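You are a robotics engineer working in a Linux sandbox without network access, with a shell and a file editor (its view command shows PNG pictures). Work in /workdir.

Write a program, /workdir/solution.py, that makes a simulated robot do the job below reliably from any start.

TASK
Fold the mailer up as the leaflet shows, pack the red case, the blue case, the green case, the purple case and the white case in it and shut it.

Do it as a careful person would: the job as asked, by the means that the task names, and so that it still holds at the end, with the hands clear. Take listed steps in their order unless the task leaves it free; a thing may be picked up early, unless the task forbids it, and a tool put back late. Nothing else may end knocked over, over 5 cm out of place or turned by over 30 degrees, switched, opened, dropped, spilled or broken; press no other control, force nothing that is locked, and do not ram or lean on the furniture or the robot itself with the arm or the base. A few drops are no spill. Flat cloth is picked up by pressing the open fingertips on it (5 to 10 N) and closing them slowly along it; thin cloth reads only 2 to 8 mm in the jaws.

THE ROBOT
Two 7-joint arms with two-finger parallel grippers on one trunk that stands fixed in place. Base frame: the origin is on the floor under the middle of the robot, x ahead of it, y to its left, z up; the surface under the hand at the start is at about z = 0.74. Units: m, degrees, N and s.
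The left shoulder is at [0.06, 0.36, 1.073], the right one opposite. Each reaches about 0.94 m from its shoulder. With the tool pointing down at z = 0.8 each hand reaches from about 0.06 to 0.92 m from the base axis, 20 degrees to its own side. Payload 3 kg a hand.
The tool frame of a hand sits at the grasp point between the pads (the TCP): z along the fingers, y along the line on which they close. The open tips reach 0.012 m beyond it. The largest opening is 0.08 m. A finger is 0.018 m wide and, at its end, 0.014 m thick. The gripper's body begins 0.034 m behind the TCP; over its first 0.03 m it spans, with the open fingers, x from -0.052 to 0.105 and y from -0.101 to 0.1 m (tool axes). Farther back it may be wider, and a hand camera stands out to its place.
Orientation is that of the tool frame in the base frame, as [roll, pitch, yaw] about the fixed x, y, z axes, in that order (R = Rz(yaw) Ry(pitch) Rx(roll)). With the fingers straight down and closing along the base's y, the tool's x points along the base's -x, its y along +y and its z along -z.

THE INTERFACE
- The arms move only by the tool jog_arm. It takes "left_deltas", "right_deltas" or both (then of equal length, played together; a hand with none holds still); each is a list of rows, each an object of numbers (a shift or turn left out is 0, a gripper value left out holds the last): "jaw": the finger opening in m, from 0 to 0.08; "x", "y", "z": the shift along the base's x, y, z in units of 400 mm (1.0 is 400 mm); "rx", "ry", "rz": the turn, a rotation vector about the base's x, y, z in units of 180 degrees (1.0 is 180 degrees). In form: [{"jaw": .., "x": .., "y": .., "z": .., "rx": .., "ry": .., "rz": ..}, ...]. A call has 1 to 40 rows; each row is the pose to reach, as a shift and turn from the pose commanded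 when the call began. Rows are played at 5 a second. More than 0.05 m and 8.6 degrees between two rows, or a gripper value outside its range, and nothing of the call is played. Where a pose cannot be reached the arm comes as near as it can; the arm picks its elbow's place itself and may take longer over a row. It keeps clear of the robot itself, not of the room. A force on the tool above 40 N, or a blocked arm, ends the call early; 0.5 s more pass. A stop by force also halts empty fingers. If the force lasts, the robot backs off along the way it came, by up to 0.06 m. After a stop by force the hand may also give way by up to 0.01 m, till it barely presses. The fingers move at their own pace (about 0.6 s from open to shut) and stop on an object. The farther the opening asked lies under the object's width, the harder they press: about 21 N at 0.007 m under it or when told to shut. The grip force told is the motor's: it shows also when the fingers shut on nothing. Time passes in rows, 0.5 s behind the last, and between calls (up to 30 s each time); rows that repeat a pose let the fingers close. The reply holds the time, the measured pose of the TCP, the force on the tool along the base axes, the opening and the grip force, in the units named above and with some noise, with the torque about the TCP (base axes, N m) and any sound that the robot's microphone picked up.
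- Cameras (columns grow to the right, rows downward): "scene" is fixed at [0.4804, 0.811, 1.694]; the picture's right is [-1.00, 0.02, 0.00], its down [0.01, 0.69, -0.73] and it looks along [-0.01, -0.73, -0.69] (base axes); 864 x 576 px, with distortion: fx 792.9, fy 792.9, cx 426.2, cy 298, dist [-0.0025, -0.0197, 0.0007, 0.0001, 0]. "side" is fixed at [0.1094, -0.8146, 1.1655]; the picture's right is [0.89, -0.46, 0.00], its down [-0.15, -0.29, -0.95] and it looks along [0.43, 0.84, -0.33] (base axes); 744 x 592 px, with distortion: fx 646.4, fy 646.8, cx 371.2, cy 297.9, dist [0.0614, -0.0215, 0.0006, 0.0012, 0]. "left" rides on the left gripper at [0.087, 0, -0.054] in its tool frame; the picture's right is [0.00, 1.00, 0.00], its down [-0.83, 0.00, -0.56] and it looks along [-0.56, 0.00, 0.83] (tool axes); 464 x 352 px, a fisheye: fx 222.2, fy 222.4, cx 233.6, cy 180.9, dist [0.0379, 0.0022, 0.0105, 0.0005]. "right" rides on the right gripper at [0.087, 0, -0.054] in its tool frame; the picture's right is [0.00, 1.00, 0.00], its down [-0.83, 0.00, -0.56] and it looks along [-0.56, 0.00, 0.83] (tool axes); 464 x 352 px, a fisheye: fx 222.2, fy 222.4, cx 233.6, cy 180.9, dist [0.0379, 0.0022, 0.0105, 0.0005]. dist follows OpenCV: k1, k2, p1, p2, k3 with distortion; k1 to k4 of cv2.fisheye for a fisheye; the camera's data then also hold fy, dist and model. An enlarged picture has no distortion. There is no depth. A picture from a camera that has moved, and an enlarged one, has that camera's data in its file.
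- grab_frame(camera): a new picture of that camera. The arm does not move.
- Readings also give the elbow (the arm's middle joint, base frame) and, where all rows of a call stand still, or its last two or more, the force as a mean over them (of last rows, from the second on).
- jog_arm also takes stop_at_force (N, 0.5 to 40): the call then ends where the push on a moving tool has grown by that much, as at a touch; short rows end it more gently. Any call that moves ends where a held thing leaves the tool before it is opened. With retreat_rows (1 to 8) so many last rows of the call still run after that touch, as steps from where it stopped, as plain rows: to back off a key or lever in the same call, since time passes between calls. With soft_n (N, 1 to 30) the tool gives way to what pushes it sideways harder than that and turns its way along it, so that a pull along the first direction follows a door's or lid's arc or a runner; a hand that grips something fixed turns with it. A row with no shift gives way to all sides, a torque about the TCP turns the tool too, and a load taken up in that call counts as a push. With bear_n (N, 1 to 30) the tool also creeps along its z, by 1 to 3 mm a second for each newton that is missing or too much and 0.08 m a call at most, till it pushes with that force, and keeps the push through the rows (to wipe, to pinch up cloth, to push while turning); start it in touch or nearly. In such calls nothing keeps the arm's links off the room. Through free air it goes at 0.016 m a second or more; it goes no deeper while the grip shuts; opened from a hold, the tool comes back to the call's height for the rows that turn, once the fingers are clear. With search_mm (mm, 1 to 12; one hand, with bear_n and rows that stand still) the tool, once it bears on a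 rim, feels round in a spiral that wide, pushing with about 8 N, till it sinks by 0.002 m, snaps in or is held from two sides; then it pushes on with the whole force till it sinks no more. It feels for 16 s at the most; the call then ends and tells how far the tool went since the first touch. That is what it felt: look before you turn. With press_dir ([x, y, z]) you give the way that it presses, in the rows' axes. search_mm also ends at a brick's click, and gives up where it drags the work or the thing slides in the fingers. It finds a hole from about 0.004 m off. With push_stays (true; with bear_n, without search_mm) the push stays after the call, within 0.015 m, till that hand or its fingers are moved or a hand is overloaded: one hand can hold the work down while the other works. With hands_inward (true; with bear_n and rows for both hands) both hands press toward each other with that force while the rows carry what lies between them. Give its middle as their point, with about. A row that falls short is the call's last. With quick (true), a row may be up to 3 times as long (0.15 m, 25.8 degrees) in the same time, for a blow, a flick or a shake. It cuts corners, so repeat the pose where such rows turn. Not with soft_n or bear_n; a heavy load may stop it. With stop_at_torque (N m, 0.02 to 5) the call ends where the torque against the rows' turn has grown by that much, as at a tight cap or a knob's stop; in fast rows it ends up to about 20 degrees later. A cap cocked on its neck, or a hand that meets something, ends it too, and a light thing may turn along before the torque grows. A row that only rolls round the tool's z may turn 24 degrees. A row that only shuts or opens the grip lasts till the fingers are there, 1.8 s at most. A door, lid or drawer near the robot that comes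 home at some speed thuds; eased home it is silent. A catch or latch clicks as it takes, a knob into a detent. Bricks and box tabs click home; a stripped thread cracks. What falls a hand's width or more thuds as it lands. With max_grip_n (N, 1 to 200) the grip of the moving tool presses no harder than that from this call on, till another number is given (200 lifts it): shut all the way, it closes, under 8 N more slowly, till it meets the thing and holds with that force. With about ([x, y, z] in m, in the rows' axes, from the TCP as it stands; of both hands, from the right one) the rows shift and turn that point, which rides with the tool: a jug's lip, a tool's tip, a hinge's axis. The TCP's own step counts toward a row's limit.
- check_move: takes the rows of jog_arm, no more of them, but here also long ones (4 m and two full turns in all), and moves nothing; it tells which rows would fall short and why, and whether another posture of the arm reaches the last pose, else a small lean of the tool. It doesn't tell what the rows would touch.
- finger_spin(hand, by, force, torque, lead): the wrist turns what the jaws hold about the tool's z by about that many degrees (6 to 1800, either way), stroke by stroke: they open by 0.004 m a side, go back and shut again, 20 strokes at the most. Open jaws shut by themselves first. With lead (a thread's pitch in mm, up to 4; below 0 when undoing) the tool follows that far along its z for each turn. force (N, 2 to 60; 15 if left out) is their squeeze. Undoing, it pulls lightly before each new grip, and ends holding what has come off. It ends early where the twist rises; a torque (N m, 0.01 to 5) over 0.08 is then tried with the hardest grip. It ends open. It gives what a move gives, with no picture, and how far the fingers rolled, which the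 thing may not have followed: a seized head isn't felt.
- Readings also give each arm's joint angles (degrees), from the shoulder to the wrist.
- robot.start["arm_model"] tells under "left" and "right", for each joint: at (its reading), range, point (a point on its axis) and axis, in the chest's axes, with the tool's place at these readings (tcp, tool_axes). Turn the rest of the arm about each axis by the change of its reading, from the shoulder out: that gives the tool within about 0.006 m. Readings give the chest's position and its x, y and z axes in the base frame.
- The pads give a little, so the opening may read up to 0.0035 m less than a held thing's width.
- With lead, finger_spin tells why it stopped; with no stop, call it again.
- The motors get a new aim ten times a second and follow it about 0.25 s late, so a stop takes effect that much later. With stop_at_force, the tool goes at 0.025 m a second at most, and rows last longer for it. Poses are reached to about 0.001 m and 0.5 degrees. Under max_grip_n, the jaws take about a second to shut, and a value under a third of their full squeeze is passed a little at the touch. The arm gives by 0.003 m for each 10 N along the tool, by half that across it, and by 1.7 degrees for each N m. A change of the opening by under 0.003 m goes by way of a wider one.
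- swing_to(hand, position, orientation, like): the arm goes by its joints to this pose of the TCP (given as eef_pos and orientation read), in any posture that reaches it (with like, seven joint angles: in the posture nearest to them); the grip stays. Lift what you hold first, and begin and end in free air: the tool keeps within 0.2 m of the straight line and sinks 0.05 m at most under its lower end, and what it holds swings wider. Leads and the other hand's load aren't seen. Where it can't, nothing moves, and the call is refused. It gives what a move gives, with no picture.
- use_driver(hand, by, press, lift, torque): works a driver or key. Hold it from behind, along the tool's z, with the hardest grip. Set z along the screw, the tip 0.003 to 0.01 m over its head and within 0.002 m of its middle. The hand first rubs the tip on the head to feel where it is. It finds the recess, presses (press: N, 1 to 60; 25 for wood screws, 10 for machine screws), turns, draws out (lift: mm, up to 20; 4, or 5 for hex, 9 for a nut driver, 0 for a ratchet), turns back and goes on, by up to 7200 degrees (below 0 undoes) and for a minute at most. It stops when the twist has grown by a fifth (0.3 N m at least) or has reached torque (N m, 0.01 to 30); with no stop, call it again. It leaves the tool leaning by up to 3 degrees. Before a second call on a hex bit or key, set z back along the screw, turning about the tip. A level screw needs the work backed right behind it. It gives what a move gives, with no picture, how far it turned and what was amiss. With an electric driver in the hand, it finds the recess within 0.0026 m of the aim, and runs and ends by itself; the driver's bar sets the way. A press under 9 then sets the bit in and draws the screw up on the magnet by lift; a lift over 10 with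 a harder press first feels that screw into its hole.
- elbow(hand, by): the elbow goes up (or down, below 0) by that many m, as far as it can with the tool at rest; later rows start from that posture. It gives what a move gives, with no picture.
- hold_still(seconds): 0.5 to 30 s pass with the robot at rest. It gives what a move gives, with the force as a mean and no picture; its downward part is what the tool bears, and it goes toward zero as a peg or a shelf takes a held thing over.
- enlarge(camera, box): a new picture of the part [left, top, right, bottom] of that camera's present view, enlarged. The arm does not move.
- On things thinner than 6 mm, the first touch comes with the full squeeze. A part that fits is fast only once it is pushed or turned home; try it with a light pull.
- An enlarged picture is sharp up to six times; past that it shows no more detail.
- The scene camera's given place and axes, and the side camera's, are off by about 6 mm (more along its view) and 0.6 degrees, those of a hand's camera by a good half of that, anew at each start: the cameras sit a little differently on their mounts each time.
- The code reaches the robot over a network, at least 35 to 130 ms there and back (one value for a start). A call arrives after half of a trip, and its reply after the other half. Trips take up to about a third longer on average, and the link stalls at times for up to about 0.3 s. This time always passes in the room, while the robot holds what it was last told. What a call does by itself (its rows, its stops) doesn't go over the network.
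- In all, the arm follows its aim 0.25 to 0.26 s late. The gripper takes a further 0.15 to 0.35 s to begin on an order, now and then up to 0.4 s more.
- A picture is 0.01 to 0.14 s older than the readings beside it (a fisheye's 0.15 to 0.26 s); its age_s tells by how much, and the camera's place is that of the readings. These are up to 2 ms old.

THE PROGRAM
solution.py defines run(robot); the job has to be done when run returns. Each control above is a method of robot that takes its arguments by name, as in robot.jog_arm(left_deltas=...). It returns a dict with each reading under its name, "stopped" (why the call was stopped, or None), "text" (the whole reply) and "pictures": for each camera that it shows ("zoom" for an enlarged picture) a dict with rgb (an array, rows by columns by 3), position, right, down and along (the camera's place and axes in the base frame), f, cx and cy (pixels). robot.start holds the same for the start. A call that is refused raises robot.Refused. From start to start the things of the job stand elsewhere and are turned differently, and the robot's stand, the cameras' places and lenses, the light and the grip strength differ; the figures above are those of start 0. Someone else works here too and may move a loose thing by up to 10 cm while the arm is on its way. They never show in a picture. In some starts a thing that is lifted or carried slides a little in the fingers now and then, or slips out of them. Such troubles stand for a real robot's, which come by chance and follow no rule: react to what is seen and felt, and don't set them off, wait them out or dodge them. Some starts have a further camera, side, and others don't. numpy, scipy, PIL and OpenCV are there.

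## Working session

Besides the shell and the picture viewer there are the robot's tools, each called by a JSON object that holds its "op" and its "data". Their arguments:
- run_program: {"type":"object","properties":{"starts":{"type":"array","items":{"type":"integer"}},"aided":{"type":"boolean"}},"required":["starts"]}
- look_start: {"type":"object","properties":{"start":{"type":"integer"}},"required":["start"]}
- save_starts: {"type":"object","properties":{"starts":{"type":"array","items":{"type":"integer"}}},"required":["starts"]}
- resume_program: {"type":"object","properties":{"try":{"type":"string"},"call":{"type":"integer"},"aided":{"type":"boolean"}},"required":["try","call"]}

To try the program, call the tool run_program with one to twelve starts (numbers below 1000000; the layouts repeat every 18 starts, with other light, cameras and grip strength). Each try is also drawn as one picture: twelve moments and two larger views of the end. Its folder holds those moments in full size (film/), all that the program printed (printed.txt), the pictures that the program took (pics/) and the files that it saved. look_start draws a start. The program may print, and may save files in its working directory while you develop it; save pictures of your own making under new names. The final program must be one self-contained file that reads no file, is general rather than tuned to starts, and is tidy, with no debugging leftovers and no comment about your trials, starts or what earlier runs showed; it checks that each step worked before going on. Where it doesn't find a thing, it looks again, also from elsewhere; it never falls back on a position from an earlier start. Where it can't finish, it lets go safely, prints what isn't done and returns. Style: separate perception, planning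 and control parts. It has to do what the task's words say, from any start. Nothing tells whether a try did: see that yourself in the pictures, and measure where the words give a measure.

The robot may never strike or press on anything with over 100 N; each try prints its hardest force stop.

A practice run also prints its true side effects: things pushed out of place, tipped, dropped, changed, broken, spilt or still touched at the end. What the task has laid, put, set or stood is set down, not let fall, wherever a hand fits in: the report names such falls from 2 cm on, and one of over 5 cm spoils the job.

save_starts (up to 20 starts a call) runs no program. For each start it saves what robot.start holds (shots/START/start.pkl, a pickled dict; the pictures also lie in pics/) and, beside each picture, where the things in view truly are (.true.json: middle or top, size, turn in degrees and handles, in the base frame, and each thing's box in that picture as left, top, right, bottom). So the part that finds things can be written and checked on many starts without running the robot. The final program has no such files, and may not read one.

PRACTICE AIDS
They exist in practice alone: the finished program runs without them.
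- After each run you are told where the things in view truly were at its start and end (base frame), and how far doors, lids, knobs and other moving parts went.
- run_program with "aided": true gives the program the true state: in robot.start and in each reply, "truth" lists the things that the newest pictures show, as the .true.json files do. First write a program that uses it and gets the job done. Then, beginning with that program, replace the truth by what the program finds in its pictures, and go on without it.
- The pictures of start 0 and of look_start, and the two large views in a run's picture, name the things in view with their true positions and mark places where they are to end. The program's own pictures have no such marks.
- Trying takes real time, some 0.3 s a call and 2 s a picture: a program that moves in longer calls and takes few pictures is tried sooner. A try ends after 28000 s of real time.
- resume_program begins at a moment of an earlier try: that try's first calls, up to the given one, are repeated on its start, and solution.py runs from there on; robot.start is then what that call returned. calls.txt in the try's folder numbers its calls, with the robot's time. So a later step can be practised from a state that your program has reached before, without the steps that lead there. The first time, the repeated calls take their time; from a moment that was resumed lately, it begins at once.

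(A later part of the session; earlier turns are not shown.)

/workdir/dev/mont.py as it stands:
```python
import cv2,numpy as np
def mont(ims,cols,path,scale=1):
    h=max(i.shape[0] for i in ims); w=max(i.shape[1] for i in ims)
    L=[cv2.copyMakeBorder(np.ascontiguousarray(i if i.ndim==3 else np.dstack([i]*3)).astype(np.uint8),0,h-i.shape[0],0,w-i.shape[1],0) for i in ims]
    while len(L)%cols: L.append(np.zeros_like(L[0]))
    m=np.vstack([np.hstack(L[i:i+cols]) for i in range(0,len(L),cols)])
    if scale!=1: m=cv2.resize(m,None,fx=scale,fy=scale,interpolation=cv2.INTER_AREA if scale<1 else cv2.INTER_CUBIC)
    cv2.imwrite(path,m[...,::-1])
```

```bash
cd /workdir && cat dev/lib.py dev/steps.py; cat mk show; cat dev/load.py
```

```text
import numpy as np, cv2, json
from scipy.spatial.transform import Rotation as Rot, Slerp
np.set_printoptions(precision=1, suppress=True, linewidth=200)
LOG=open('log.txt','w')
def log(*a):
    print(*a,file=LOG); LOG.flush()
def rot(axis,deg):
    a=np.array({'x':(1,0,0),'y':(0,1,0),'z':(0,0,1)}.get(axis,axis) if isinstance(axis,str) else axis,float)
    return Rot.from_rotvec(a/np.linalg.norm(a)*np.radians(deg)).as_matrix()
def tool(cam_az,lean=0,roll=0):
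    """fingers down, camera toward azimuth cam_az; lean>0: body leans toward the camera side; roll>0: body leans toward +y tool"""
    R=rot('z',cam_az)@np.diag([1.,-1,-1])
    return R@rot('y',-lean)@rot('x',roll)
class B:
    def __init__(s,robot):
        s.robot=robot; s.r=robot.start if 'left_eef_pos' in robot.start else robot.hold_still(seconds=0.5); s.cmd={}; s.jaw={}; s.th={}
        s.o=np.zeros(3); s.M=np.eye(3)
        s.take(s.r)
        for h in('left','right'): s.sync(h); s.jaw[h]=None
    def take(s,r):
        s.r={**s.r,**r}
        s.now={t['name']:t for t in r.get('truth') or []}
        s.th.update(s.now); return r
    def meas(s,h):
        return np.array(s.r[h+'_eef_pos'])*1000, Rot.from_euler('xyz',s.r[h+'_orientation'],degrees=True).as_matrix()
    def sync(s,h): s.cmd[h]=s.meas(h)
    def frame(s,c=None,yaw=None):
        m=s.th.get('mailer')
        if c is None: c=np.array(m['centre'][:2])*1000; yaw=m['yaw']
        s.o=np.array([c[0],c[1],740.]); s.M=rot('z',yaw)
    def cur(s,h):
        p,R=s.cmd[h]; return s.M.T@(p-s.o), s.M.T@R
    def at(s,h):
        p,R=s.meas(h); return s.M.T@(p-s.o), s.M.T@R
    def force(s,h): return s.M.T@np.array(s.r[h+'_wrist_force'])
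    def go(s,left=None,right=None,step=40,ang=8,**kw):
        """each hand: list of (p,R[,jaw]) in the work frame, mm"""
        W={h:w for h,w in(('left',left),('right',right)) if w is not None}
        for h in W:
            if isinstance(W[h],tuple): W[h]=[W[h]]
        n=max(len(w) for w in W.values())
        rows={h:[] for h in W}; last={h:s.cmd[h] for h in W}
        for i in range(n):
            tg={};k=1
            for h,w in W.items():
                e=w[min(i,len(w)-1)]
                p=last[h][0] if e[0] is None else s.o+s.M@np.array(e[0],float); R=last[h][1] if e[1] is None else s.M@e[1]
                rv=Rot.from_matrix(R@last[h][1].T).as_rotvec()
                k=max(k,int(np.ceil(np.linalg.norm(p-last[h][0])/step-1e-6)),int(np.ceil(np.degrees(np.linalg.norm(rv))/ang-1e-6)))
                tg[h]=(p,R,rv,e[2] if len(e)>2 else None)
            for h,(p,R,rv,j) in tg.items():
                for q in range(1,k+1):
                    rows[h].append((last[h][0]+(p-last[h][0])*q/k,Rot.from_rotvec(rv*q/k).as_matrix()@last[h][1],j))
                last[h]=(p,R)
        N=len(next(iter(rows.values())))
        for a in range(0,N,40):
            args={}
            for h in rows:
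                p0,R0=s.cmd[h]; L=[]
                for p,R,j in rows[h][a:a+40]:
                    d=(p-p0)/400; v=Rot.from_matrix(R@R0.T).as_rotvec()/np.pi
                    row=dict(x=d[0],y=d[1],z=d[2],rx=v[0],ry=v[1],rz=v[2])
                    if j is not None: row['jaw']=j/1000
                    L.append({k:float(x) for k,x in row.items()})
                args[h+'_deltas']=L
            r=s.take(s.robot.jog_arm(**args,**kw))
            extra=[l for l in r['text'].split('\n') if not l.startswith(('left_','right_','time:','chest','left joints','right joints','stops so far'))]
            extra=[l[:160] for l in extra if 'as much as was asked' not in l and l.strip()]
            if extra: log('   !',extra)
            for h in rows:
                if 'out of reach' in r['text']: r['stopped']=r['stopped'] or 'reach'
                if r['stopped'] or 'bear_n' in kw or 'soft_n' in kw: s.sync(h)
                else: s.cmd[h]=rows[h][a:a+40][-1][:2]
            if r['stopped']: return r['stopped']
        return None
    def rel(s,h,d,**kw):
        p,R=s.cur(h); return s.go(**{h:(p+np.array(d),R)},**kw)
    def grip(s,h,j,**kw): return s.go(**{h:(None,None,j)},**kw)
    def still(s,t=0.6): return s.take(s.robot.hold_still(seconds=t))
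    def angles(s):
        return ' '.join(f"{''.join(w[0] for w in n.split()[1:])}={t['now']:.0f}" for n,t in sorted(s.now.items()) if 'now' in t and n.startswith('mailer') and abs(t['now'])>=1 and (not getattr(s,'only',None) or any(k in n for k in s.only)))
    def st(s,tag='',hands=('left','right')):
        o=f"{tag} t={s.r['time']:.0f}"
        for h in hands: o+=f" |{h[0]} {s.at(h)[0]} F{s.force(h)} j{s.r[h+'_opening']*1000:.1f}"
        m=s.now.get('mailer')
        if m: o+=f" |M{s.M.T@(np.array(m['centre'])*1000-s.o)} {m['yaw']} t{m['tilt']}"
        log(o,'|',s.angles())
    def snap(s,name,cam='scene',at=(0,0,20),size=300):
        c=s.robot.start['pictures'][cam] if cam in s.robot.start.get('pictures',{}) else s.cam(cam)
        d=(s.o+s.M@np.array(at,float))/1000-c['position']; z=d@c['along']
        u=c['cx']+c['f']*(d@c['right'])/z; v=c['cy']+c['f']*(d@c['down'])/z
        H,Wd=c['rgb'].shape[:2]; w=c['f']*size/2000/z; hh=w*H/Wd
        u=np.clip(u,w,Wd-w); v=np.clip(v,hh,H-hh)
        r=s.take(s.robot.enlarge(camera=cam,box=[int(u-w),int(v-hh),int(u+w),int(v+hh)]))
        s.save(name,r['pictures']['zoom']['rgb'])
    def cam(s,cam):
        s.cams=getattr(s,'cams',{})
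        if cam not in s.cams: s.cams[cam]=s.take(s.robot.grab_frame(camera=cam))['pictures'][cam]
        return s.cams[cam]
    def pic(s,name,cam):
        p=s.take(s.robot.grab_frame(camera=cam))['pictures'][cam]; s.save(name,p['rgb']); return p
    def save(s,name,rgb):
        s.n=getattr(s,'n',0)+1
        im=np.ascontiguousarray(rgb[...,::-1]); cv2.putText(im,name,(5,22),0,0.7,(0,255,255),2)
        cv2.imwrite(f's_{s.n:02d}.png',im)
    def hold(s,h,n=20,**kw):
        s.go(**{h:[(None,None)]*6},bear_n=n,push_stays=True,**kw)
HAND={1:'right',-1:'left'}
def slab(s,lean=0,roll=0): return tool(0 if s>0 else 180,lean,roll)
def wdir(b,v): return [float(x) for x in b.M@np.array(v,float)]
def fl(b,h,z=110):
    p,R=b.at(h); b.sync(h); b.go(**{h:((p[0],p[1],z),R)}); b.sync(h)
def pin(b,s,x,y,lean=6,n=28,R=None):
    h=HAND[s]; R=slab(s,lean) if R is None else R
    z=15+9.2*np.sin(np.radians(lean))
    b.go(**{h:[((x,y,90),R,0),((x,y,z+8),R),((x,y,z+2.5),R)]})
    b.go(**{h:((x,y,8),R)},step=1,stop_at_force=2)
    b.hold(h,n,press_dir=[0,0,-1]); b.st('pin',[h])
def lower(b,h,p,R,jaw=0):
    p=np.array(p,float)
    b.go(**{h:[(p+(0,0,70),R,jaw),(p+(0,0,20),R),(p+(0,0,15),R)]})
    b.go(**{h:(p+(0,0,9),R)},step=.6,stop_at_force=2)
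def pry(b,h,inw,L,top=50,n=13):
    inw=np.array(inw,float); p,R=b.cur(h); p=p+(0,0,.3); up=np.array([0,0,1.]); d=8
    for k in range(5):
        p=p+inw*d
        b.go(**{h:[(p,R)]*3},step=1.2)
        f=-b.force(h)@inw
        if f>n-2: break
        d=min((n-f)/2.5,4)
    b.st(' push',[h]); c=b.at(h)[0]; pre=(p-c)@inw; log(' pre',pre)
    W=[]
    for t in list(np.arange(1,10,1))+list(np.arange(10,top+.1,2.5)):
        a=np.radians(t); r=L-pre*(1-.4*t/top)
        W.append((p+inw*(L-pre-r*np.cos(a))+up*r*np.sin(a),R))
    b.go(**{h:W}); b.st(' rise',[h])
    return p-inw*pre
def tipfor(th,H=96.5,L=37.5,over=9,r=28,w=9.2):
    a=np.radians(th); u=np.array([np.cos(a),np.sin(a)]); n=np.array([np.sin(a),-np.cos(a)])
    if th<=90:
        C=np.array([H,1.4])+L*u+1.4*n; E=C-(0,over); E[1]=max(E[1],1)
    else: E=np.array([H,1.4])+r*u+1.4*n
    return np.array([E[0]+w,0,E[1]+12.2])
def side(b,s,dwell=15):
    h=HAND[s]; R=slab(s); m=np.array([s,1,1])
    lower(b,h,(s*148,0,0),R); pin(b,-s,-s*45,0)
    c=pry(b,h,(-s,0,0),37.5); dx=np.array([c[0]*s-143.2,0,0]); log('dx',dx)
    b.go(**{h:[((s*148,0,34),R)]},step=8); b.st(' free',[h])
    b.go(**{h:[((tipfor(15)+dx+(4,0,1))*m,R)]+[((tipfor(t)+dx-(1.5,0,0))*m,R) for t in np.arange(20,132,5)]+[((tipfor(135)+dx-(1,0,.5))*m,R)]*3}); b.st(' over',[h])
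    b.still(dwell)
    b.go(**{h:[((tipfor(t)+dx+(2,0,0))*m,R) for t in np.arange(130,60,-10)]+[((s*135,0,45),R),((s*135,0,90),R)]}); b.st(' side',[h])
def earpt(th,r=36,z=27):
    a=np.radians(th); u=np.array([-np.sin(a),-np.cos(a)]); n=np.array([np.cos(a),-np.sin(a)])
    c=np.array([9.2*np.clip(n[0]*3,-1,1),14.7*np.clip(n[1]*3,-1,1)])
    k=np.array([9.2*np.sign(n[0]),14.7*np.sign(n[1])])
    q=np.array([99,-53.5])+r*u+1.4*n+c+n*((k-c)@n)
    return np.array([q[0],q[1],z])
def ear(b,s,f,top=150,dwell=4):
    h=HAND[s]; R=slab(s); m=np.array([s,-f,1]); r=30
    def pt(t): return (earpt(t,r,41)+(3,0,0))*m
    p=pt(0)+(12*s,0,0)
    b.go(**{h:[(p+(0,0,50),R,0),(p,R)]+[(pt(t),R) for t in np.arange(0,top+1,7.5)]+[(pt(top),R)]*3}); b.st(' earover',[h])
    b.still(dwell)
    b.go(**{h:[(pt(t),R) for t in np.arange(top,70,-15)]+[(pt(70)+(0,0,50),R)]}); b.st(' ear',[h])
def pin2(b,h,p,R,jaw=0,n=28):
    x,y=p; z=15
    b.go(**{h:[((x,y,100),R,jaw),((x,y,z+8),R),((x,y,z+2.5),R)]})
    b.go(**{h:((x,y,8),R)},step=.8,stop_at_force=2)
    b.hold(h,n,press_dir=[0,0,-1]); b.st('pin',[h])
class Edge:
    """poses of a hand whose two fingertips' front faces work on an edge; u = advance along inw from E, z = tip height"""
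    def __init__(s,E,inw,J,cam_in=False,first=1):
        s.E=np.array([E[0],E[1],0.]); s.n=np.array([inw[0],inw[1],0.]); s.t=np.cross([0,0,1.],s.n)*first; s.J=J; s.S=J+26
        az=np.degrees(np.arctan2(s.n[1],s.n[0])); s.R0=tool(az if cam_in else az+180); s.first=first
    def pose(s,uA,zA,uB=None,zB=None,lean=0):
        uB=uA if uB is None else uB; zB=zA if zB is None else zB
        up=np.array([0,0,1.]); side=np.cross(up,s.n)
        Q=rot('z',-s.first*np.degrees(np.arcsin((uA-uB)/s.S)))@rot(s.n,s.first*np.degrees(np.arcsin((zA-zB)/s.S)))@rot(side,-lean)
        mid=s.E+s.n*(uA+uB)/2+up*(zA+zB)/2
        return (mid+Q@(-9.2*s.n+12.2*up),Q@s.R0,s.J)
def gait(b,h,e,L,n=9,lift=10,lead=4):
    p,R,J=e.pose(-5,0,-5-lead,0); lower(b,h,p*(1,1,0),R,J); z0=b.cur(h)[0][2]-12.2; b.st('low',[h])
    u=-5; d=7
    for k in range(5):
        u+=d; b.go(**{h:[e.pose(u,.3,u-lead,.3)]*3},step=1.2)
        f=-b.force(h)@e.n
        if f>n-1.5: break
        d=min((n-f)/2.2,4)
    b.st(' push u=%.1f'%u,[h]); pre=(b.cur(h)[0]-b.at(h)[0])@e.n
    adv=lambda z: L-np.sqrt(L*L-z*z)
    b.go(**{h:[e.pose(u+adv(z),z,u+adv(z)-lead,.8) for z in np.arange(1,lift+.1,1)]}); b.st(' lifted',[h])
    u1=u+adv(lift)
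    b.go(**{h:[e.pose(u1,lift,u1+k,.8) for k in np.arange(-lead,.1,1)]+[e.pose(u1-k,lift,u1,.8) for k in np.arange(1,lead+.1,1)]}); b.st(' swapped',[h])
    b.go(**{h:[e.pose(u1-lead,z,u1,.8) for z in np.linspace(lift,.8,4)]+[e.pose(u1-k,.8,u1,.8) for k in (2,0)]}); b.st(' both',[h])
    return u,pre
def dvec(a): return np.array([-np.cos(np.radians(a)),np.sin(np.radians(a))])
def nvec(a): return np.array([-np.sin(np.radians(a)),-np.cos(np.radians(a))])
def chain(fw,wt,iw,r): 
    ps=fw+wt+iw
    return np.array([-56.5,1.4])+36.8*dvec(fw)+7.2*dvec(fw+wt)+r*dvec(ps)+1.4*nvec(ps)
def curl(b,h,e,u0,states,ov=11):
    def P(fw,wt):
        iw=min(14,wt); ps=fw+wt+iw; F=min(9,200/(42*np.sin(np.radians(wt+iw)))); f=F*-dvec(fw)
        c=chain(fw,wt,iw,35)-(0,ov) if ps<90 else chain(fw,wt,iw,35-ov)
        c=c+f/(1.3,2.5)
        return e.pose(c[0]+135.5+u0,c[1],lean=np.clip((ps-80)*.4,0,22))
    for a,c in zip(states,states[1:]):
        b.go(**{h:[P(*s) for s in np.linspace(a,c,6)[1:]]}); b.st(' curl %s'%(c,),[h])
def fold(b,h,H,out,L,R,top=135,push=13,dwell=15,rise=50,jaw=0):
    H=np.array([H[0],H[1],0.]); out=np.array([out[0],out[1],0.]); up=np.array([0,0,1.])
    lower(b,h,H+out*(L+14),R,jaw)
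    c=pry(b,h,-out,L,rise,push); du=(c-H)@out-9.2-L; log('du %.1f'%du)
    def tip(t,d=0):
        q=tipfor(t,0,L,9,L-9); return (H+out*(q[0]+du+d)+up*q[2],R)
    p=b.cur(h)[0]
    b.go(**{h:[(H+out*(L+14+du)+up*(p[2]-4),R)]},step=8); b.st(' free',[h])
    b.go(**{h:[tip(15,4.5)]+[tip(t,-1.5) for t in np.arange(20,91,5)]}); b.st(' 90',[h])
    for t in range(105,top+1,15):
        b.go(**{h:[tip(t-10,-1.5),tip(t-5,-1.5),tip(t,-1.5)]}); b.st(' %d'%t,[h])
        if np.linalg.norm(b.force(h))>18: break
    b.still(dwell)
    b.go(**{h:[tip(a,2) for a in np.arange(t-5,60,-10)]+[(H+out*(L+2)+up*50,R),(H+out*(L+2)+up*100,R)]}); b.st(' folded',[h])
UP=np.array([0,0,1.])
class Blade:
    """(u,z) of the working tip edge -> hand pose; u outward from the hinge H"""
    def __init__(s,H,out,R,pad=False):
        s.H=np.array([H[0],H[1],0.]); s.out=np.array([out[0],out[1],0.]); s.R=R; s.pad=pad; s.du=0; s.dz=0
    def pose(s,u,z,tilt=None):
        Q=rot(np.cross(UP,s.out),(2.5 if s.pad else 0) if tilt is None else tilt)
        return (s.H+s.out*(u+s.du)+UP*(z+s.dz)+Q@(s.out*(-40 if s.pad else 9.2)+12.2*UP),Q@s.R,80 if s.pad else 0)
def touch(b,h,bl,u):
    p,R,J=bl.pose(u,0); b.go(**{h:[(p+70*UP,R,J),(p+8*UP,R),(p+2.8*UP,R)]})
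    b.go(**{h:(p-3*UP,R)},step=.6,stop_at_force=2); bl.dz+=b.at(h)[0][2]-p[2]; b.st(' touch dz %.1f'%bl.dz,[h])
def stroke(b,h,bl,L,u,push,rise,z0=-.3):
    d=6
    for k in range(6):
        u-=d; b.go(**{h:[bl.pose(u,z0)]*3},step=1.5)
        f=b.force(h)@bl.out
        if f>push-2: break
        d=min((push-f)/2.2,4)
    pre=-(b.cur(h)[0]-b.at(h)[0])@bl.out; b.st(' push u %.1f pre %.1f'%(u+pre,pre),[h])
    b.go(**{h:[bl.pose(u-(L-np.sqrt(L*L-z*z))*.9,z) for z in np.arange(1,rise+.1,1)]}); b.st(' rise',[h])
    return u+pre
class Pinch:
    """one finger stands on the card d inside the hinge, the other works on the panel"""
    def __init__(s,H,out,R,L,d):
        s.H=np.array([H[0],H[1],0.]); s.out=np.array([out[0],out[1],0.]); s.R=R; s.L=L; s.d=d; s.sink=0; s.give=0; s.du=0
    def pose(s,u,z,bite=0):
        u=u+s.du
        v=np.array([u+s.d+13,z-2.8]) if z>2.8 else np.array([u+s.d,z-2.8])
        rho=np.degrees(np.arctan2(v[1],v[0])); J=np.hypot(*v)-(13 if z>2.8 else 0)
        ax=np.cross(s.out,UP); Q=rot(ax,rho)
        p=s.H+s.out*u+UP*(z-s.sink)+Q@(-s.out*J/2+12.2*UP)
        return (p,rot(ax,rho+s.give)@s.R,J-bite)
    def at(s,th,over):
        a=np.radians(th); e=np.array([np.cos(a),np.sin(a)]); n=np.array([np.sin(a),-np.cos(a)]); C=np.array([0,1.4])+s.L*e+1.4*n; P=C
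        for _ in range(4):
            rho=np.arctan2(P[1]-2.8,P[0]+s.d+13); w=np.array([-np.sin(rho),np.cos(rho)])
            P=C-over*(w if a<np.pi/2+rho else e); P[1]=max(P[1],.5)
        return P
def gs(b,h): return 'g%.1f M%s'%(b.r[h+'_grasp_force'],b.M.T@np.array(b.r[h+'_moment'])*10)
def crease(b,h,H,out,R,L,d,top,dwell=5,snap=None):
    c=Pinch(H,out,R,L,d); p,Q,J=c.pose(L+5,0)
    b.go(**{h:[(p+80*UP,Q,J),(p+10*UP,Q),(p+3*UP,Q)]})
    b.go(**{h:(p-3*UP,Q)},step=.8,stop_at_force=2); c.sink=p[2]-b.at(h)[0][2]; b.st(' touch %.1f'%c.sink,[h]); s0=c.sink
    c.sink+=8; c.give=.8
    b.go(**{h:[c.pose(L+5,0)[:2]]*3},step=2); b.st(' press '+gs(b,h),[h])
    c.sink=s0+np.clip(8*24/b.force(h)[2],6,13)
    b.go(**{h:[c.pose(L,0,12)]*5},max_grip_n=15); c.du=b.r[h+'_opening']*1000-(L+d); b.st(' bite du %.1f '%c.du+gs(b,h),[h])
    c.give=1.8
    b.go(**{h:[c.pose(*c.at(t,0))[:2] for t in np.arange(3,36.1,3)]}); b.st(' pry '+gs(b,h),[h])
    if snap: b.snap('pry',*snap)
    u,z=c.at(36,0)
    b.go(**{h:[c.pose(L+2,z)]*3+[c.pose(L+2,z*.5)[:2],c.pose(L+2,.5)[:2]]}); b.st(' free '+gs(b,h),[h])
    last=100; W=[]
    for t in np.arange(12,top+.1,3):
        p,Q,J=c.pose(*c.at(t,np.interp(t,[12,50,90],[5,7,11])),np.interp(t,[12,45,80],[5,4,1.5]))
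        if J<last-3.2 or t+3>top: last=J; W.append((p,Q,J))
        else: W.append((p,Q))
        if t in (30,60,90,120,150) or t+3>top:
            b.go(**{h:W}); W=[]; b.st(' %d '%t+gs(b,h),[h])
    if snap: b.snap('over',*snap)
    b.still(dwell)
    p,Q,J=c.pose(*c.at(min(top,100),11)); p2,Q2,J2=c.pose(L*.9,L*.6)
    b.go(**{h:[(p,Q,J)]*2+[(p2,Q2,J2)]*2}); b.st(' back',[h])
    c.sink=s0; c.give=0; p2,Q2,J2=c.pose(L*.9,L*.6)
    b.go(**{h:[(p2+2*UP,Q2),(p2+80*UP,R)]},step=15); b.st(' done',[h])
def drag(b,h,p,R,d):
    p=np.array([p[0],p[1],15.]); b.go(**{h:[(p+80*UP,R,50),(p+3*UP,R)]})
    b.go(**{h:(p-3*UP,R)},step=.8,stop_at_force=2); p=b.cur(h)[0]-3*UP
    b.go(**{h:[(p,R),(p+d,R)]},step=6); b.st('dragged',[h]); b.go(**{h:[(p+d+5*UP,R),(p+d+90*UP,R)]}); b.frame()
def handle(b,h,x,tilt):
    R=slab(1 if h=='right' else -1); p=np.array([x,-53,27.])
    b.go(**{h:[(p+70*UP,R,30),(p,R)]},step=20); b.go(**{h:[(p,R,0)]*4},max_grip_n=200); b.st('handle '+gs(b,h),[h])
    Q=rot('x',tilt); o=np.array([x,-58,0]); b.go(**{h:(o+Q@(p-o),Q@R)},ang=1.5); b.st('tilted',[h])
def crease2(b,h,H,out,R,L,d,top,dwell=5,snap=None):
    c=Pinch(H,out,R,L,d); p,Q,J=c.pose(L+6,-8); p=p+10*UP
    b.go(**{h:[(p+80*UP,Q,J),(p+20*UP,Q),(p+10*UP,Q),(p,Q)]}); b.st(' over',[h])
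    p,Q,J=c.pose(L,-8,12); p=p+10*UP
    b.go(**{h:[(p,Q,J)]*5},max_grip_n=15); c.du=b.r[h+'_opening']*1000-(J+12); b.st(' bite du %.1f '%c.du+gs(b,h),[h])
    if snap: b.snap('bite',*snap)
    W=[]
    for k in np.linspace(0,1,6)[1:]:
        p,Q,J=c.pose(L-k,-8+k*9.5); W.append((p+10*(1-k)*UP,Q))
    b.go(**{h:W}); b.st(' down '+gs(b,h),[h])
    c.sink=8; c.give=1.2; b.go(**{h:[c.pose(L-1,1.5)[:2]]*2},step=2); b.st(' press '+gs(b,h),[h])
    last=100; W=[]
    for t in np.arange(21,top+.1,3):
        p,Q,J=c.pose(*c.at(t,9),np.interp(t,[20,45,80],[6,4,1.5]))
        if J<last-3.2 or t+3>top: last=J; W.append((p,Q,J))
        else: W.append((p,Q))
        if t in (30,60,90,120,150) or t+3>top:
            b.go(**{h:W}); W=[]; b.st(' %d '%t+gs(b,h),[h])
    if snap: b.snap('over',*snap)
    b.still(dwell)
    p,Q,J=c.pose(*c.at(min(top,90),9)); p2,Q2,J2=c.pose(L*.9,L*.6)
    b.go(**{h:[(p,Q,J)]*2+[(p2,Q2,J2)]*2}); b.st(' back',[h])
    c.sink=0; c.give=0; p2,Q2,J2=c.pose(L*.9,L*.6)
    b.go(**{h:[(p2+2*UP,Q2),(p2+80*UP,R)]},step=15); b.st(' done',[h])
def e2(a): return np.array([np.cos(np.radians(a)),np.sin(np.radians(a))])
def lidpt(bw,l,s=103.3): return np.array([56.5,1.4])+37.5*e2(bw)+s*e2(bw+l)+1.4*e2(bw+l-90)
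def padpose(x,y,z,roll,J,s=1):
    Q=rot('x',roll); return (np.array([x,y,z])+Q@np.array([0,-J/2,12.2]),Q@slab(s),J)
def pick(b,h,name,slot,az):
    t=b.th[name]; c=b.M.T@(np.array(t['centre'])*1000-b.o); yaw=t['yaw']-np.degrees(np.arctan2(b.M[1,0],b.M[0,0]))
    a=-90+(yaw+45)%90-45; R=tool(a); p=np.array([c[0],c[1],22])
    b.go(**{h:[(p+90*UP,R,60),(p+30*UP,R)]}); b.take(b.robot.grab_frame(camera=h))
    t=b.th[name]; c2=b.M.T@(np.array(t['centre'])*1000-b.o); log(name,c,c2); p=np.array([c2[0],c2[1],22])
    b.go(**{h:[(p+30*UP,R),(p,R)]},step=20); b.go(**{h:[(p,R,0)]*4},max_grip_n=200)
    b.go(**{h:[(p+70*UP,R)]}); b.still(1); log([l for l in b.r['text'].split('\n') if 'mean' in l],b.r[h+'_opening'])
    R=tool(az); q=np.array([slot[0],slot[1],25])
    b.go(**{h:[(q+67*UP,R),(q+35*UP,R),(q+4*UP,R)]},step=25); b.go(**{h:(q-3*UP,R)},step=1,stop_at_force=2); b.st('set',[h])
    b.go(**{h:[(None,None,43)]*3+[(q+80*UP,R)]},step=25)
def nosepose(x,bw,l,low=11,roll=0,J=80):
    c=lidpt(bw,l); c=c-2.5*np.clip((80-bw)/50,0,1)*e2(bw+l)
    return padpose(x,c[0],c[1]-low,roll,J)
def cap(x,bw,al,f=None,d=42,r=18,J=80,under=0,sink=0,roll=None):
    ps=180-al; A=lidpt(bw,ps-bw,103.3-d); N=lidpt(bw,ps-bw)-1.4*e2(ps-90)
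    Bp=N+r*e2(ps+(f or 103))+1.4*e2(ps+(f or 103)-90); v=A-Bp
    rho=max(0,np.degrees(np.arctan2(v[1],v[0]))) if roll is None else roll
    if f: J=np.hypot(*v)
    p,R,J=padpose(x,A[0],A[1]-sink,rho,J)
    return p,R,J-under
def toppin(b,h,x,lean=20,n=20):
    R=tool(-90,lean); Q=rot('x',lean); p=np.array([x,-57.9,39.6])+Q@np.array([0,-4.5,12.2])
    b.go(**{h:[(p+(0,-10,70),R,0),(p+10*UP,R),(p+4*UP,R)]})
    b.go(**{h:(p-5*UP,R)},step=1,stop_at_force=2); b.st('touch %s'%p,[h])
    b.hold(h,n,press_dir=[0,0,-1]); b.st('pin',[h])
def nose(al,bw=90): return lidpt(bw,180-al-bw)
def tuckpose(x,al,f,u,D,r=20):
    ps=180-al; A=lidpt(90,ps-90,103.3-D); N=lidpt(90,ps-90)-1.4*e2(ps-90); v=A-(N+r*e2(ps+f)+1.4*e2(ps+f-90))
    p,R,J=padpose(x,A[0],A[1]-2,np.degrees(np.arctan2(v[1],v[0])),np.hypot(*v)); return p,R,J-u
def tuck(x,al,f,r,D,u=0,sink=2):
    ps=180-al; A=lidpt(90,ps-90,103.3-D)-(0,sink); N=lidpt(90,ps-90)-1.4*e2(ps-90); hT=max(0,r-28.2)
    v=A-(N+min(r,28.2)*e2(ps+f)+1.4*e2(ps+f-90)); J=np.sqrt(v@v-hT*hT)
    p,R,J=padpose(x,A[0],A[1],np.degrees(np.arctan2(v[1],v[0])+np.arctan2(hT,J)),J); return p,R,J-u
#!/bin/bash
cat /workdir/dev/lib.py "$@" > /workdir/solution.py
#!/usr/bin/env python3
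import sys,glob,os,cv2,numpy as np
d=sorted(glob.glob('/workdir/runs/*'),key=lambda x:int(os.path.basename(x).split('_')[0]))[-1] if len(sys.argv)<2 or sys.argv[1]=='-' else glob.glob('/workdir/runs/'+sys.argv[1]+'*')[0]
print(d)
for f in glob.glob(d+'/**/log.txt',recursive=True): print(open(f).read())
fs=sorted(glob.glob(d+'/**/s_*.png',recursive=True))
if fs:
    cols=2 if len(fs)<=4 else 3 if len(fs)<=9 else 4
    w={2:700,3:520,4:420}[cols];h=w*3//4-20
    ims=[cv2.resize(cv2.imread(f),(w,h),interpolation=cv2.INTER_AREA) for f in fs]
    while len(ims)%cols: ims.append(np.zeros_like(ims[0]))
    cv2.imwrite('/workdir/v/m.png',np.vstack([np.hstack(ims[i:i+cols]) for i in range(0,len(ims),cols)]))
import glob,pickle,sys,os
sys.path.insert(0,'/workdir/dev')
from mont import mont
exec(''.join(open(f).read() for f in sorted(glob.glob('/workdir/src/[a-e]_*.py'))))
np.set_printoptions(precision=2,suppress=True,linewidth=200)
def overlay(v,m,match=None,z=2):
    im=cv2.resize(v.picture['rgb'],None,fx=z,fy=z,interpolation=cv2.INTER_CUBIC)
    cs,_=cv2.findContours(cv2.resize(v.clear.astype(np.uint8),None,fx=z,fy=z,interpolation=0),cv2.RETR_LIST,1); cv2.drawContours(im,cs,-1,(0,0,255),1)
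    if m is not None:
        cs,_=cv2.findContours(v.silhouette(m,z),cv2.RETR_LIST,1); cv2.drawContours(im,cs,-1,(255,0,0),1)
    if match is not None:
        for e in match[2]: cv2.circle(im,tuple(np.round((e+.5)*z-.5).astype(int).tolist()),1,(0,255,0),-1)
    return im
```

```bash
cd /workdir/dev && for f in e8 e15 e17 e19 e20 e21 e22 e23 e24 e25 e27 e30 e31 e32; do echo "#### $f"; cat $f.py | grep -v '^$' | cut -c1-260; done; echo "#### 025"; tail -n 22 ../runs/025_start4/solution.py | cut -c1-260
```

```text
#### e8
def run(robot):
    b=B(robot); b.frame()
    b.go(left=((-100,0,150),slab(-1),0),right=((100,0,150),slab(1),0))
    side(b,1); fl(b,'left'); b.go(left=((-149,0,110),slab(-1)))
    b.frame(); side(b,-1)
    fl(b,'right'); b.frame(); pin(b,1,70,0,0,15)
    ear(b,-1,-1); ear(b,-1,1,160); b.snap('ears','side',(0,0,20),350)
    fl(b,'right'); b.go(right=((130,0,110),slab(1))); b.frame();  pin(b,-1,-75,0,0,15)
    ear(b,1,-1,157.5); ear(b,1,1,165); b.snap('ears','side',(0,0,20),350)
#### e15
def run(robot):
    b=B(robot); b.frame(); b.st('start')
    e=Edge((0,-135.5),(0,1),36)
    p,R,J=e.pose(-5,100)
    b.go(right=[((100,-100,130),slab(1)),(p,R,J)],left=((-50,85,110),slab(-1),80))
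    pin2(b,'left',(-50,85),slab(-1),80,28)
    u,pre=gait(b,'right',e,76,n=8,lift=12)
    curl(b,'right',e,u-7,[(6,4),(13,14),(16,35),(18,55),(20,75),(22,95),(40,92),(58,86)])
    b.snap('up','side',(0,-60,40),300)
    b.still(10); b.st('dwelt',['right'])
    b.go(right=[e.pose(45,55,lean=22),e.pose(5,55,lean=22),e.pose(0,100,lean=10)],step=10); b.st('rel',['right'])
    b.snap('rel','side',(0,-60,40),300)
#### e17
def run(robot):
    b=B(robot); b.frame(); b.st('start'); x=62
    def O(y,z,J=28,rho=10):
        Q=rot('x',rho); return (np.array([x,y,z])+Q@np.array([0,J/2,12.2]),Q@slab(1),J)
    p,R=b.cur('right'); log(p-rot('x',10)@np.array([0,14,12.2]))
    for k in range(2):
        b.go(right=[O(-57.5,34,32,20)]*3,step=3); b.st('lift',['right'])
        b.go(right=[O(-57.5,33,32,8)]*3,step=3); b.st('press',['right'])
    b.snap('p','side',(50,-50,40),200)
    for z in (30,26,22,18,14):
        if b.go(right=[O(-57.5,z,32,np.interp(z,[20,33],[0,8]))]*2,step=2): break
        b.st('down',['right'])
    b.snap('p','side',(50,-50,40),200)
#### e19
def run(robot):
    b=B(robot); b.frame(); b.st('start'); x=62
    def O(y,z,J=28,rho=10):
        Q=rot('x',rho); return (np.array([x,y,z])+Q@np.array([0,J/2,12.2]),Q@slab(1),J)
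    fl(b,'left'); b.go(left=((-120,40,130),slab(-1)))
    b.go(right=[O(-57.5,38,32,15)]*3,step=3,max_grip_n=19); b.st('lift',['right']); b.sync('right')
    for z,J,rho in ((28,32,0),(21,31,0),(14,30,0),(8,30,0),(5,30,0)):
        if b.go(right=[O(-56.5,z,J or 10,rho)[:2]+(J,)]*3,step=2): break
        b.st('down z%d J%d'%(z,J),['right']); log(b.r['right_grasp_force'])
    b.snap('p','side',(50,-50,30),200)
    for z,J,rho in ((5,26,0),(5,22,0),(5,18,0),(5,14,0),(5,0,0),(5,0,0),(5,0,5)):
        if b.go(right=[O(-56.5,z,J or 11,rho)[:2]+(J,)]*4,step=2): break
        b.st('shut z%d J%d'%(z,J),['right']); log(b.r['right_grasp_force'])
    b.snap('p','side',(50,-50,30),200)
    b.go(right=[(None,None,20)]*3); b.st('open',['right'])
    b.snap('p','side',(0,0,30),300); b.pic('l','left')
#### e20
def run(robot):
    b=B(robot); b.frame(); b.st('start'); x=62; R=slab(1)
    b.go(right=[((62,-53.5,16),R,15)]*3+[((62,-53.5,20),R,15)],step=10); b.st('up',['right'])
    b.go(right=[((62,-53.5,20),R,0)]*5,max_grip_n=15); b.st('sq',['right']); log(b.r['right_grasp_force'])
    for z in (14,12,10,8,6,4):
        b.go(right=[((62,-53.5,z),R)]*2,step=1); b.st('press',['right'])
        if b.force('right')[2]>30: break
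    b.snap('p','side',(0,-50,30),300)
    b.go(right=[((62,-53.5,16),R)]+[((62,-53.5,16),R,24)]*3+[((62,-53.5,90),R)],step=10); b.st('up',['right'])
    b.go(right=[((0,-42,65),slab(1),0)]*4+[((0,-42,54),slab(1))])
    for z in (47,43,40):
        b.go(right=[((0,-42,z),slab(1))]*2,step=1); b.st('press',['right'])
        if b.force('right')[2]>25: break
    b.go(right=((0,-42,90),slab(1)),step=10); b.st('up',['right'])
    b.still(5); b.st('wait',['right'])
    b.snap('p','side',(0,0,30),300); b.pic('l','left')
#### e21
def run(robot):
    b=B(robot); b.frame(); b.st('start')
    b.go(right=((136,155,110),slab(1),0),left=((-45,155,110),slab(-1),0))
    pin(b,-1,-65,155,0)
    fold(b,'right',(91.8,155),(1,0),30,slab(1),180,dwell=10)
    b.snap('w','side',(50,150,20),300)
    fl(b,'left'); b.go(left=((-136,155,110),slab(-1))); b.frame()
    pin(b,1,60,155,0)
    fold(b,'left',(-91.8,155),(-1,0),30,slab(-1),150,dwell=10)
    fl(b,'right'); b.st('end')
    b.snap('w','side',(0,150,20),400)
#### e22
def run(robot):
    b=B(robot); b.frame(); b.only=['lid','back wall']; b.st('start'); h='right'
    b.go(left=((-260,0,200),slab(-1),0))
    drag(b,h,(0,0),slab(1),np.array([0,-70,0]))
    b.go(right=((100,190,120),slab(1)))
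    handle(b,'left',-55,4.5)
    crease2(b,h,(40,197.3),(0,1),slab(1),28.2,40,111,2,('side',(40,200,15),150))
    b.snap('f','side',(0,150,20),400)
#### e23
def run(robot):
    b=B(robot); b.frame(); b.only=['lid','back wall']; b.st('start'); h='right'; x=62
    b.go(right=[padpose(x,212,90,-10,80),padpose(x,212,20,-10,80),padpose(x,212,3,-10,80),padpose(x,199,3,-10,80)],step=15); b.st('at',[h])
    def P(bw):
        l=min(15,bw); c=lidpt(bw,l); r=2.5*np.clip((80-bw)/50,0,1); c=c-r*e2(bw+l)
        return padpose(x,c[0],c[1]-11,np.interp(bw,[3,15],[-10,0]),80)
    b.go(right=[P(a) for a in (4,6,8,11,14)]); b.st('14',[h])
    p,R=b.cur('left'); b.go(left=((p[0],p[1]+2.3,p[2]-.3),slab(-1)),ang=1.5)
    for k in (30,50,70,90):
        b.go(right=[P(a) for a in np.linspace(k-16,k,5)]); b.st(str(k))
    b.snap('up','side',(0,50,60),400)
    b.go(right=[P(a) for a in np.linspace(85,30,8)]+[padpose(x,190,130,0,80),padpose(x,190,190,0,80)]); b.st('rel',[h])
    b.go(left=[(None,None,30)]*3+[(p+90*UP,slab(-1))]); b.go(right=((220,0,150),tool(-90))); b.frame()
    b.snap('rel','side',(0,50,60),400)
    for n in ('scene','left','right'): b.take(robot.grab_frame(camera=n))
    log(list(b.th))
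    pick(b,'left','red case',(-46,22),-90); pick(b,'left','green case',(-46,-18.5),-90)
    b.go(left=((-220,0,150),tool(-90)))
    pick(b,'right','purple case',(46,-18.5),-90); pick(b,'right','white case',(46,22),-90)
    b.go(right=((220,0,150),tool(-90)))
    pick(b,'left','blue case',(0,0),180); b.pic('l','left')
    b.snap('rel','side',(0,50,60),400); b.st('end')
#### e24
def run(robot):
    b=B(robot); b.frame(); b.only=['lid','back']; b.st('start'); h='right'; x=62
    b.go(right=[padpose(x,212,90,-10,80),padpose(x,212,20,-10,80),padpose(x,212,3,-10,80),padpose(x,199,3,-10,80)],step=15); b.st('at',[h])
    def P(bw): return nosepose(x,bw,min(13,bw),roll=np.interp(bw,[3,15],[-10,0]))
    b.go(right=[P(a) for a in (4,6,8,11,14)])
    p,R=b.cur('left'); b.go(left=((p[0],p[1]+2.3,p[2]-.3),slab(-1)),ang=1.5)
    b.go(right=[P(a) for a in np.arange(18,67,4)]); b.st('up')
    b.go(right=[P(a) for a in np.linspace(62,20,8)]+[padpose(x,205,130,0,80)]); b.st('rel',[h])
    b.go(left=[(None,None,30)]*3+[(p+90*UP,slab(-1))]); b.frame()
    b.snap('rel','side',(0,50,60),400); b.st('rest'); bw=b.th['mailer back wall']['now']
    toppin(b,'left',-85); b.frame(); x=64
    b.snap('pin','side',(0,50,60),400)
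    b.go(right=[P(bw-6)]+[P(a) for a in np.arange(bw,80,4)]+[nosepose(x,82,13)]); b.st('vert')
    b.go(right=[cap(x,83,85)]*2,step=6); b.st('slid',[h])
    b.snap('slid','side',(0,20,80),300)
    for al,bw in ((70,91),(55,93),(42,93),(33,92),(26,91)):
        a0=85 if al==70 else a0
        b.go(right=[cap(x,bw,a) for a in np.linspace(a0,al,5)[1:]]); a0=al; b.st('al %d'%al,[h])
        if al in (42,26): b.snap('al%d'%al,'side',(0,0,50),250)
#### e25
def run(robot):
    b=B(robot); b.take(robot.grab_frame(camera='side')); b.frame(); b.only=['lid','back']; b.st('start'); h='right'; x=64; bw=28
    def P(bw): return nosepose(x,bw,min(13,bw))
    b.go(right=[nosepose(x,bw-5,0,-40),nosepose(x,bw-5,0),nosepose(x,bw,0),nosepose(x,bw+3,5)]+[P(a) for a in np.arange(bw+8,80,4)]+[nosepose(x,82,13)]); b.st('vert')
    b.go(right=[cap(x,83,85)]*2,step=6); b.st('slid',[h])
    b.snap('slid','side',(0,20,80),300)
    for al,bw in ((70,91),(55,93),(42,93),(33,92),(26,91)):
        a0=85 if al==70 else a0
        if b.go(right=[cap(x,bw,a) for a in np.linspace(a0,al,5)[1:]]): break
        a0=al; b.st('al %d'%al,[h])
        if al in (55,42,26): b.snap('al%d'%al,'side',(0,0,50),250)
#### e27
def run(robot):
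    b=B(robot); b.take(robot.grab_frame(camera='side')); b.frame(); b.only=['lid','back']; b.st('start'); h='right'; x=62; D=56; K=55
    b.go(right=[cap(x,np.interp(a,[70,85],[90,84]),a,d=np.interp(a,[62,72,85],[D,45,42]),roll=np.interp(a,[62,75],[K-62,0])) for a in np.arange(82,61,-2.5)]); b.st('seated')
    b.snap('seated','side',(30,0,80),250)
    p,R=b.at('left'); b.go(left=[(p+(0,0,12),R)]*3+[(p+(0,-40,30),R),((-190,-20,130),slab(-1))],step=20); b.st('left off')
    b.go(right=[cap(x,90,a,d=D,roll=K-a) for a in np.arange(59,39,-3)]); b.st('40',[h])
    b.go(right=[cap(x,90,a,d=D,roll=np.interp(a,[19,40],[-6,K-40])) for a in np.arange(37,18,-3)]); b.st('19',[h])
    b.snap('19','side',(30,-30,50),200)
    def C(al,f,u):
        ps=180-al; A=lidpt(90,ps-90,103.3-D); N=lidpt(90,ps-90)-1.4*e2(ps-90); v=A-(N+20*e2(ps+f)+1.4*e2(ps+f-90))
        p,R,J=padpose(x,A[0],A[1]-1,np.degrees(np.arctan2(v[1],v[0])),np.hypot(*v)); return p,R,J-u
    for f,u in ((62,0),(78,1),(90,2),(103,3)):
        b.go(right=[C(19,f,u)]*3,max_grip_n=200); b.st('f %d '%f+gs(b,h),[h])
    b.snap('J','side',(30,-30,50),200)
    for al in (17,15,13):
        b.go(right=[C(al,103,3)[:2]]*2,ang=2); b.st('al %d '%al+gs(b,h),[h])
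    b.snap('in','side',(30,-30,50),200)
#### e30
def run(robot):
    b=B(robot); b.take(robot.grab_frame(camera='side')); b.frame(); b.only=['lid','back wall']; b.st('start'); h='right'; x=62; D=52; K=55
    def T(al,dz=0): c=nose(al); return ((-78,c[0],c[1]+12.2+dz),slab(-1,6),0)
    b.go(left=[((-190,20,190),slab(-1,6)),T(70,30),T(70,3)]); b.go(left=[T(a) for a in (67,64,61,58)]); b.st('over')
    A=np.arange(56,19,-3)
    b.go(left=[T(a) for a in A],right=[cap(x,90,a,d=D,sink=-2,roll=np.interp(a,[20,40,56],[-5,0,-5])) for a in A]); b.st('20')
    b.snap('20','side',(30,-30,50),200)
    b.go(right=[padpose(x,*(lidpt(90,71,103.3-D)-(0,2)),-5,80)]*2,step=4); b.st('D',[h])
    b.go(left=[T(20,25),((-190,-20,130),slab(-1))]); b.st('left off')
    for f,u in ((62,0),(78,1),(90,2),(103,3)):
        b.go(right=[tuckpose(x,19,f,u,D)]*3,max_grip_n=200); b.st('f %d '%f+gs(b,h),[h])
    b.snap('J','side',(30,-30,50),200)
    for al in (17,15,13):
        b.go(right=[tuckpose(x,al,103,3,D)[:2]]*2,ang=2); b.st('al %d '%al+gs(b,h),[h])
    b.snap('in','side',(30,-30,50),200)
#### e31
def run(robot):
    b=B(robot); b.take(robot.grab_frame(camera='side')); b.frame(); b.only=['lid','back wall']; b.st('start'); h='right'; x=62; D=52
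    p,R,J=tuck(x,24,60,34,D,sink=0); A=lidpt(90,66,103.3-D)
    b.go(right=[padpose(x,*A,0,80),padpose(x,*A,4,80)],step=4); b.st('ready',[h]); b.snap('ready','side',(60,-30,50),150)
    for f,u in ((62,0),(74,1),(86,2),(96,2),(106,3)):
        b.go(right=[tuck(x,24,f,34,D,u,1)]*3,max_grip_n=200); b.st('f %d '%f+gs(b,h),[h])
    b.snap('J','side',(60,-30,50),150)
    for al,r in ((24,29),(22,25),(19,22),(16,19),(13,17)):
        b.go(right=[tuck(x,al,104,r,D,3)[:2]]*2,ang=2); b.st('al %d '%al+gs(b,h),[h])
    b.snap('in','side',(60,-30,50),150)
#### e32
def run(robot):
    b=B(robot); b.take(robot.grab_frame(camera='side')); b.frame(); b.only=['lid','back wall']; b.st('start'); h='right'; x=62; D=57
    for al,r,f in ((15,18,104),(13,17,104),(11,15,103)):
        b.go(right=[tuck(x,al,f,r,D,1,3)]*3,ang=2); b.st('al %d '%al+gs(b,h),[h])
    b.snap('in','side',(60,-30,50),150)
    A=lidpt(90,79,103.3-D)-(0,3)
    b.go(right=[padpose(x,*A,0,64)]*3,ang=3); b.st('open',[h])
    for al in (7,4,1,-1,-3):
        b.go(right=[padpose(x,*(lidpt(90,90-al,103.3-D)-(0,3)),-6,64)]*2,ang=3); b.st('al %d'%al,[h])
    b.snap('down','side',(60,-30,50),150)
    b.go(right=[padpose(x,10,60,-6,64),padpose(x,10,120,0,64)],step=5); b.st('up',[h])
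    b.snap('up','side',(0,0,30),300); b.st('up',[h]); b.still(10); b.snap('up','side',(0,0,30),300); b.st('later',[h])
#### 025
    ps=fw+wt+iw
    return np.array([-56.5,1.4])+36.8*dvec(fw)+7.2*dvec(fw+wt)+r*dvec(ps)+1.4*nvec(ps)
def curl(b,h,e,u0,states,ov=11):
    def P(fw,wt):
        iw=min(14,wt); ps=fw+wt+iw; F=min(9,200/(42*np.sin(np.radians(wt+iw)))); f=F*-dvec(fw)
        c=chain(fw,wt,iw,35)-(0,ov) if ps<90 else chain(fw,wt,iw,35-ov)
        c=c+f/(1.3,2.5)
        return e.pose(c[0]+135.5+u0,c[1],lean=np.clip((ps-80)*.4,0,22))
    for a,c in zip(states,states[1:]):
        b.go(**{h:[P(*s) for s in np.linspace(a,c,6)[1:]]}); b.st(' curl %s'%(c,),[h])
def run(robot):
    b=B(robot); b.frame(); b.st('start'); x=62
    def T(y,z,J=28,rho=10):
        Q=rot('x',rho); return (np.array([x,y,z])+Q@np.array([0,-J/2-13,12.2]),Q@slab(1),J)
    b.go(right=[T(-105,100),T(-105,48)]); b.st('slab',['right'])
    S=[(37,47,2),(55,68,6),(68,84,6),(80,88,6),(90,86,4)]
    for a,c in zip(S,S[1:]):
        b.go(right=[T(*(chain(*s,26)+(2,0))) for s in np.linspace(a,c,7)[1:]]); b.st('push',['right'])
        if c[0]>60: b.snap('p','side',(50,-50,40),200)
    for z in (36,30,24,18):
        b.go(right=[T(-19,z,rho=np.interp(z,[20,42],[0,10]))],step=2); b.st('down',['right'])
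        if z in(30,18): b.snap('p','side',(50,-50,40),200)
```

```bash
cd /workdir && ls runs | tail -60 | tr '\n' ' '; cat dev/g1.py | cut -c1-220; cat dev/t5.py | cut -c1-220
```

```text
002_start7 003_start4 004_start4 005_start4 006_start4 007_start4 008_start4 009_start4 010_start4 011_start4 012_start4 013_start4 014_start4 015_start4 016_start4 017_start4 018_start4 019_start4 020_start4 021_start4 022_start4 023_start4 024_start4 025_start4 026_start4 027_start4 028_start4 029_start4 030_start4 031_start4 032_start4 033_start4 034_start4 035_start4 036_start4 037_start4 038_start4 039_start4 040_start4 041_start4 042_start4 043_start4 044_start4 045_start4 046_start4 047_start4 048_start4 049_start4 050_start4 051_start4 052_start4 053_start0 053_start13 053_start15 053_start2 053_start3 053_start7 import pickle,time
def run(robot):
    b=B(robot); D=[]
    def shot(tag,cams=('left','right')):
        time.sleep(.3)
        for c in cams:
            r=b.take(robot.grab_frame(camera=c)); p=dict(r['pictures'][c])
            D.append(dict(tag=tag,cam=c,pic=p,truth=r.get('truth'),pose=b.meas(c) if c in b.cmd else None,keys=list(r.keys())))
    b.o=np.array([0,0,740.]); b.M=np.eye(3)
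    b.go(left=((560,200,330),tool(180,-12),80),right=((560,-200,330),tool(180,-12),80)); shot('survey',('left','right','scene'))
    m=b.th['mailer']; c=np.array(m['centre'][:2])*1000; yaw=m['yaw']; g=c+rot('z',yaw)[:2,:2]@(0,43)
    b.go(left=((g[0],g[1]+130,170),tool(90,-10)),right=((g[0],g[1]-130,170),tool(-90,-10))); shot('slab')
    b.go(left=((g[0]-60,g[1]+130,110),tool(180,0)),right=((g[0]-60,g[1]-130,110),tool(180,0))); shot('low')
    b.go(left=((g[0]-60,g[1]+300,200),tool(180,0)))
    b.frame(); b.only=['zz']
    az=180-yaw
    for name,pt,R,N in (('base',(0,0),tool(az),3),):
        h='right'; p=np.array([pt[0],pt[1],15.]); b.go(right=[(p+80*UP,R,80),(p+3*UP,R)])
        b.go(right=(p-3*UP,R),step=.8,stop_at_force=2); p=b.cur(h)[0]-N*UP
        b.go(right=[(p,R)]*2); b.st('pressed',[h]); b.go(right=(p,rot('z',20 if yaw<-90 else -20)@R),ang=3); b.st('turned',[h]); log(gs(b,h))
        b.go(right=[(p+100*UP,None)]); shot('turned',('right',)); b.st('after',[h]); log(yaw,b.th['mailer'])
    pickle.dump(D,open('data.pkl','wb'))
from load import *
from lay import things
for s in (0,2,3,7,13,15):
    D=pickle.load(open(f'../runs/053_start{s}/data.pkl','rb')); T=things(s)
    for d in D:
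        if d['cam']=='scene' or d['tag']=='turned': continue
        v=View(d['cam'],d['pic'],80,np.zeros(6)); F=find_cases([v],CASES,vec(620,0),vec(290,400)); o=f"{s} {d['tag']} {d['cam']} "
        for n,c in F.items():
            e=np.linalg.norm(c.pose[:2]-np.array(T[n+' case']['centre'][:2])*1000); o+=f' {n[0]}{c.merit:.2f}'+(f'!!{e:.0f}' if e>20 else '')
        print(o)
```

View /workdir/start0/pics/000_scene.png

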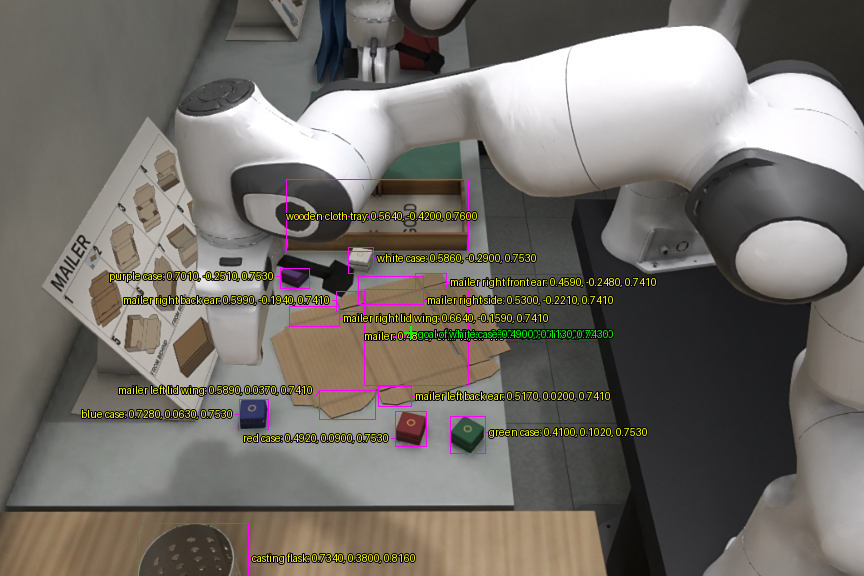

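```bash
cd /workdir/runs && for d in $(ls -d 0[1-5]*_start4); do t=$(tail -n 3 $d/solution.py | md5sum | cut -c1-6); for e in ../dev/e*.py; do u=$(tail -n 3 $e | md5sum | cut -c1-6); if [ $t = $u ]; then echo -n "$d=$(basename $e .py) "; fi; done; done; echo; ls 052_start4
```

```text
010_start4=e7 012_start4=e9 014_start4=e10 015_start4=e8 016_start4=e11 017_start4=e12 019_start4=e14 020_start4=e13 024_start4=e15 026_start4=e16 027_start4=e17 030_start4=e18 031_start4=e19 034_start4=e20 035_start4=e20 036_start4=e21 039_start4=e22 040_start4=e23 041_start4=e24 042_start4=e25 043_start4=e26 044_start4=e26 045_start4=e27 046_start4=e28 047_start4=e29 047_start4=e30 048_start4=e29 048_start4=e30 049_start4=e29 049_start4=e30 050_start4=e29 050_start4=e30 051_start4=e31 052_start4=e32 
calls.txt
film
film.png
log.txt
pics
printed.txt
s_01.png
s_02.png
s_03.png
s_04.png
solution.py
```

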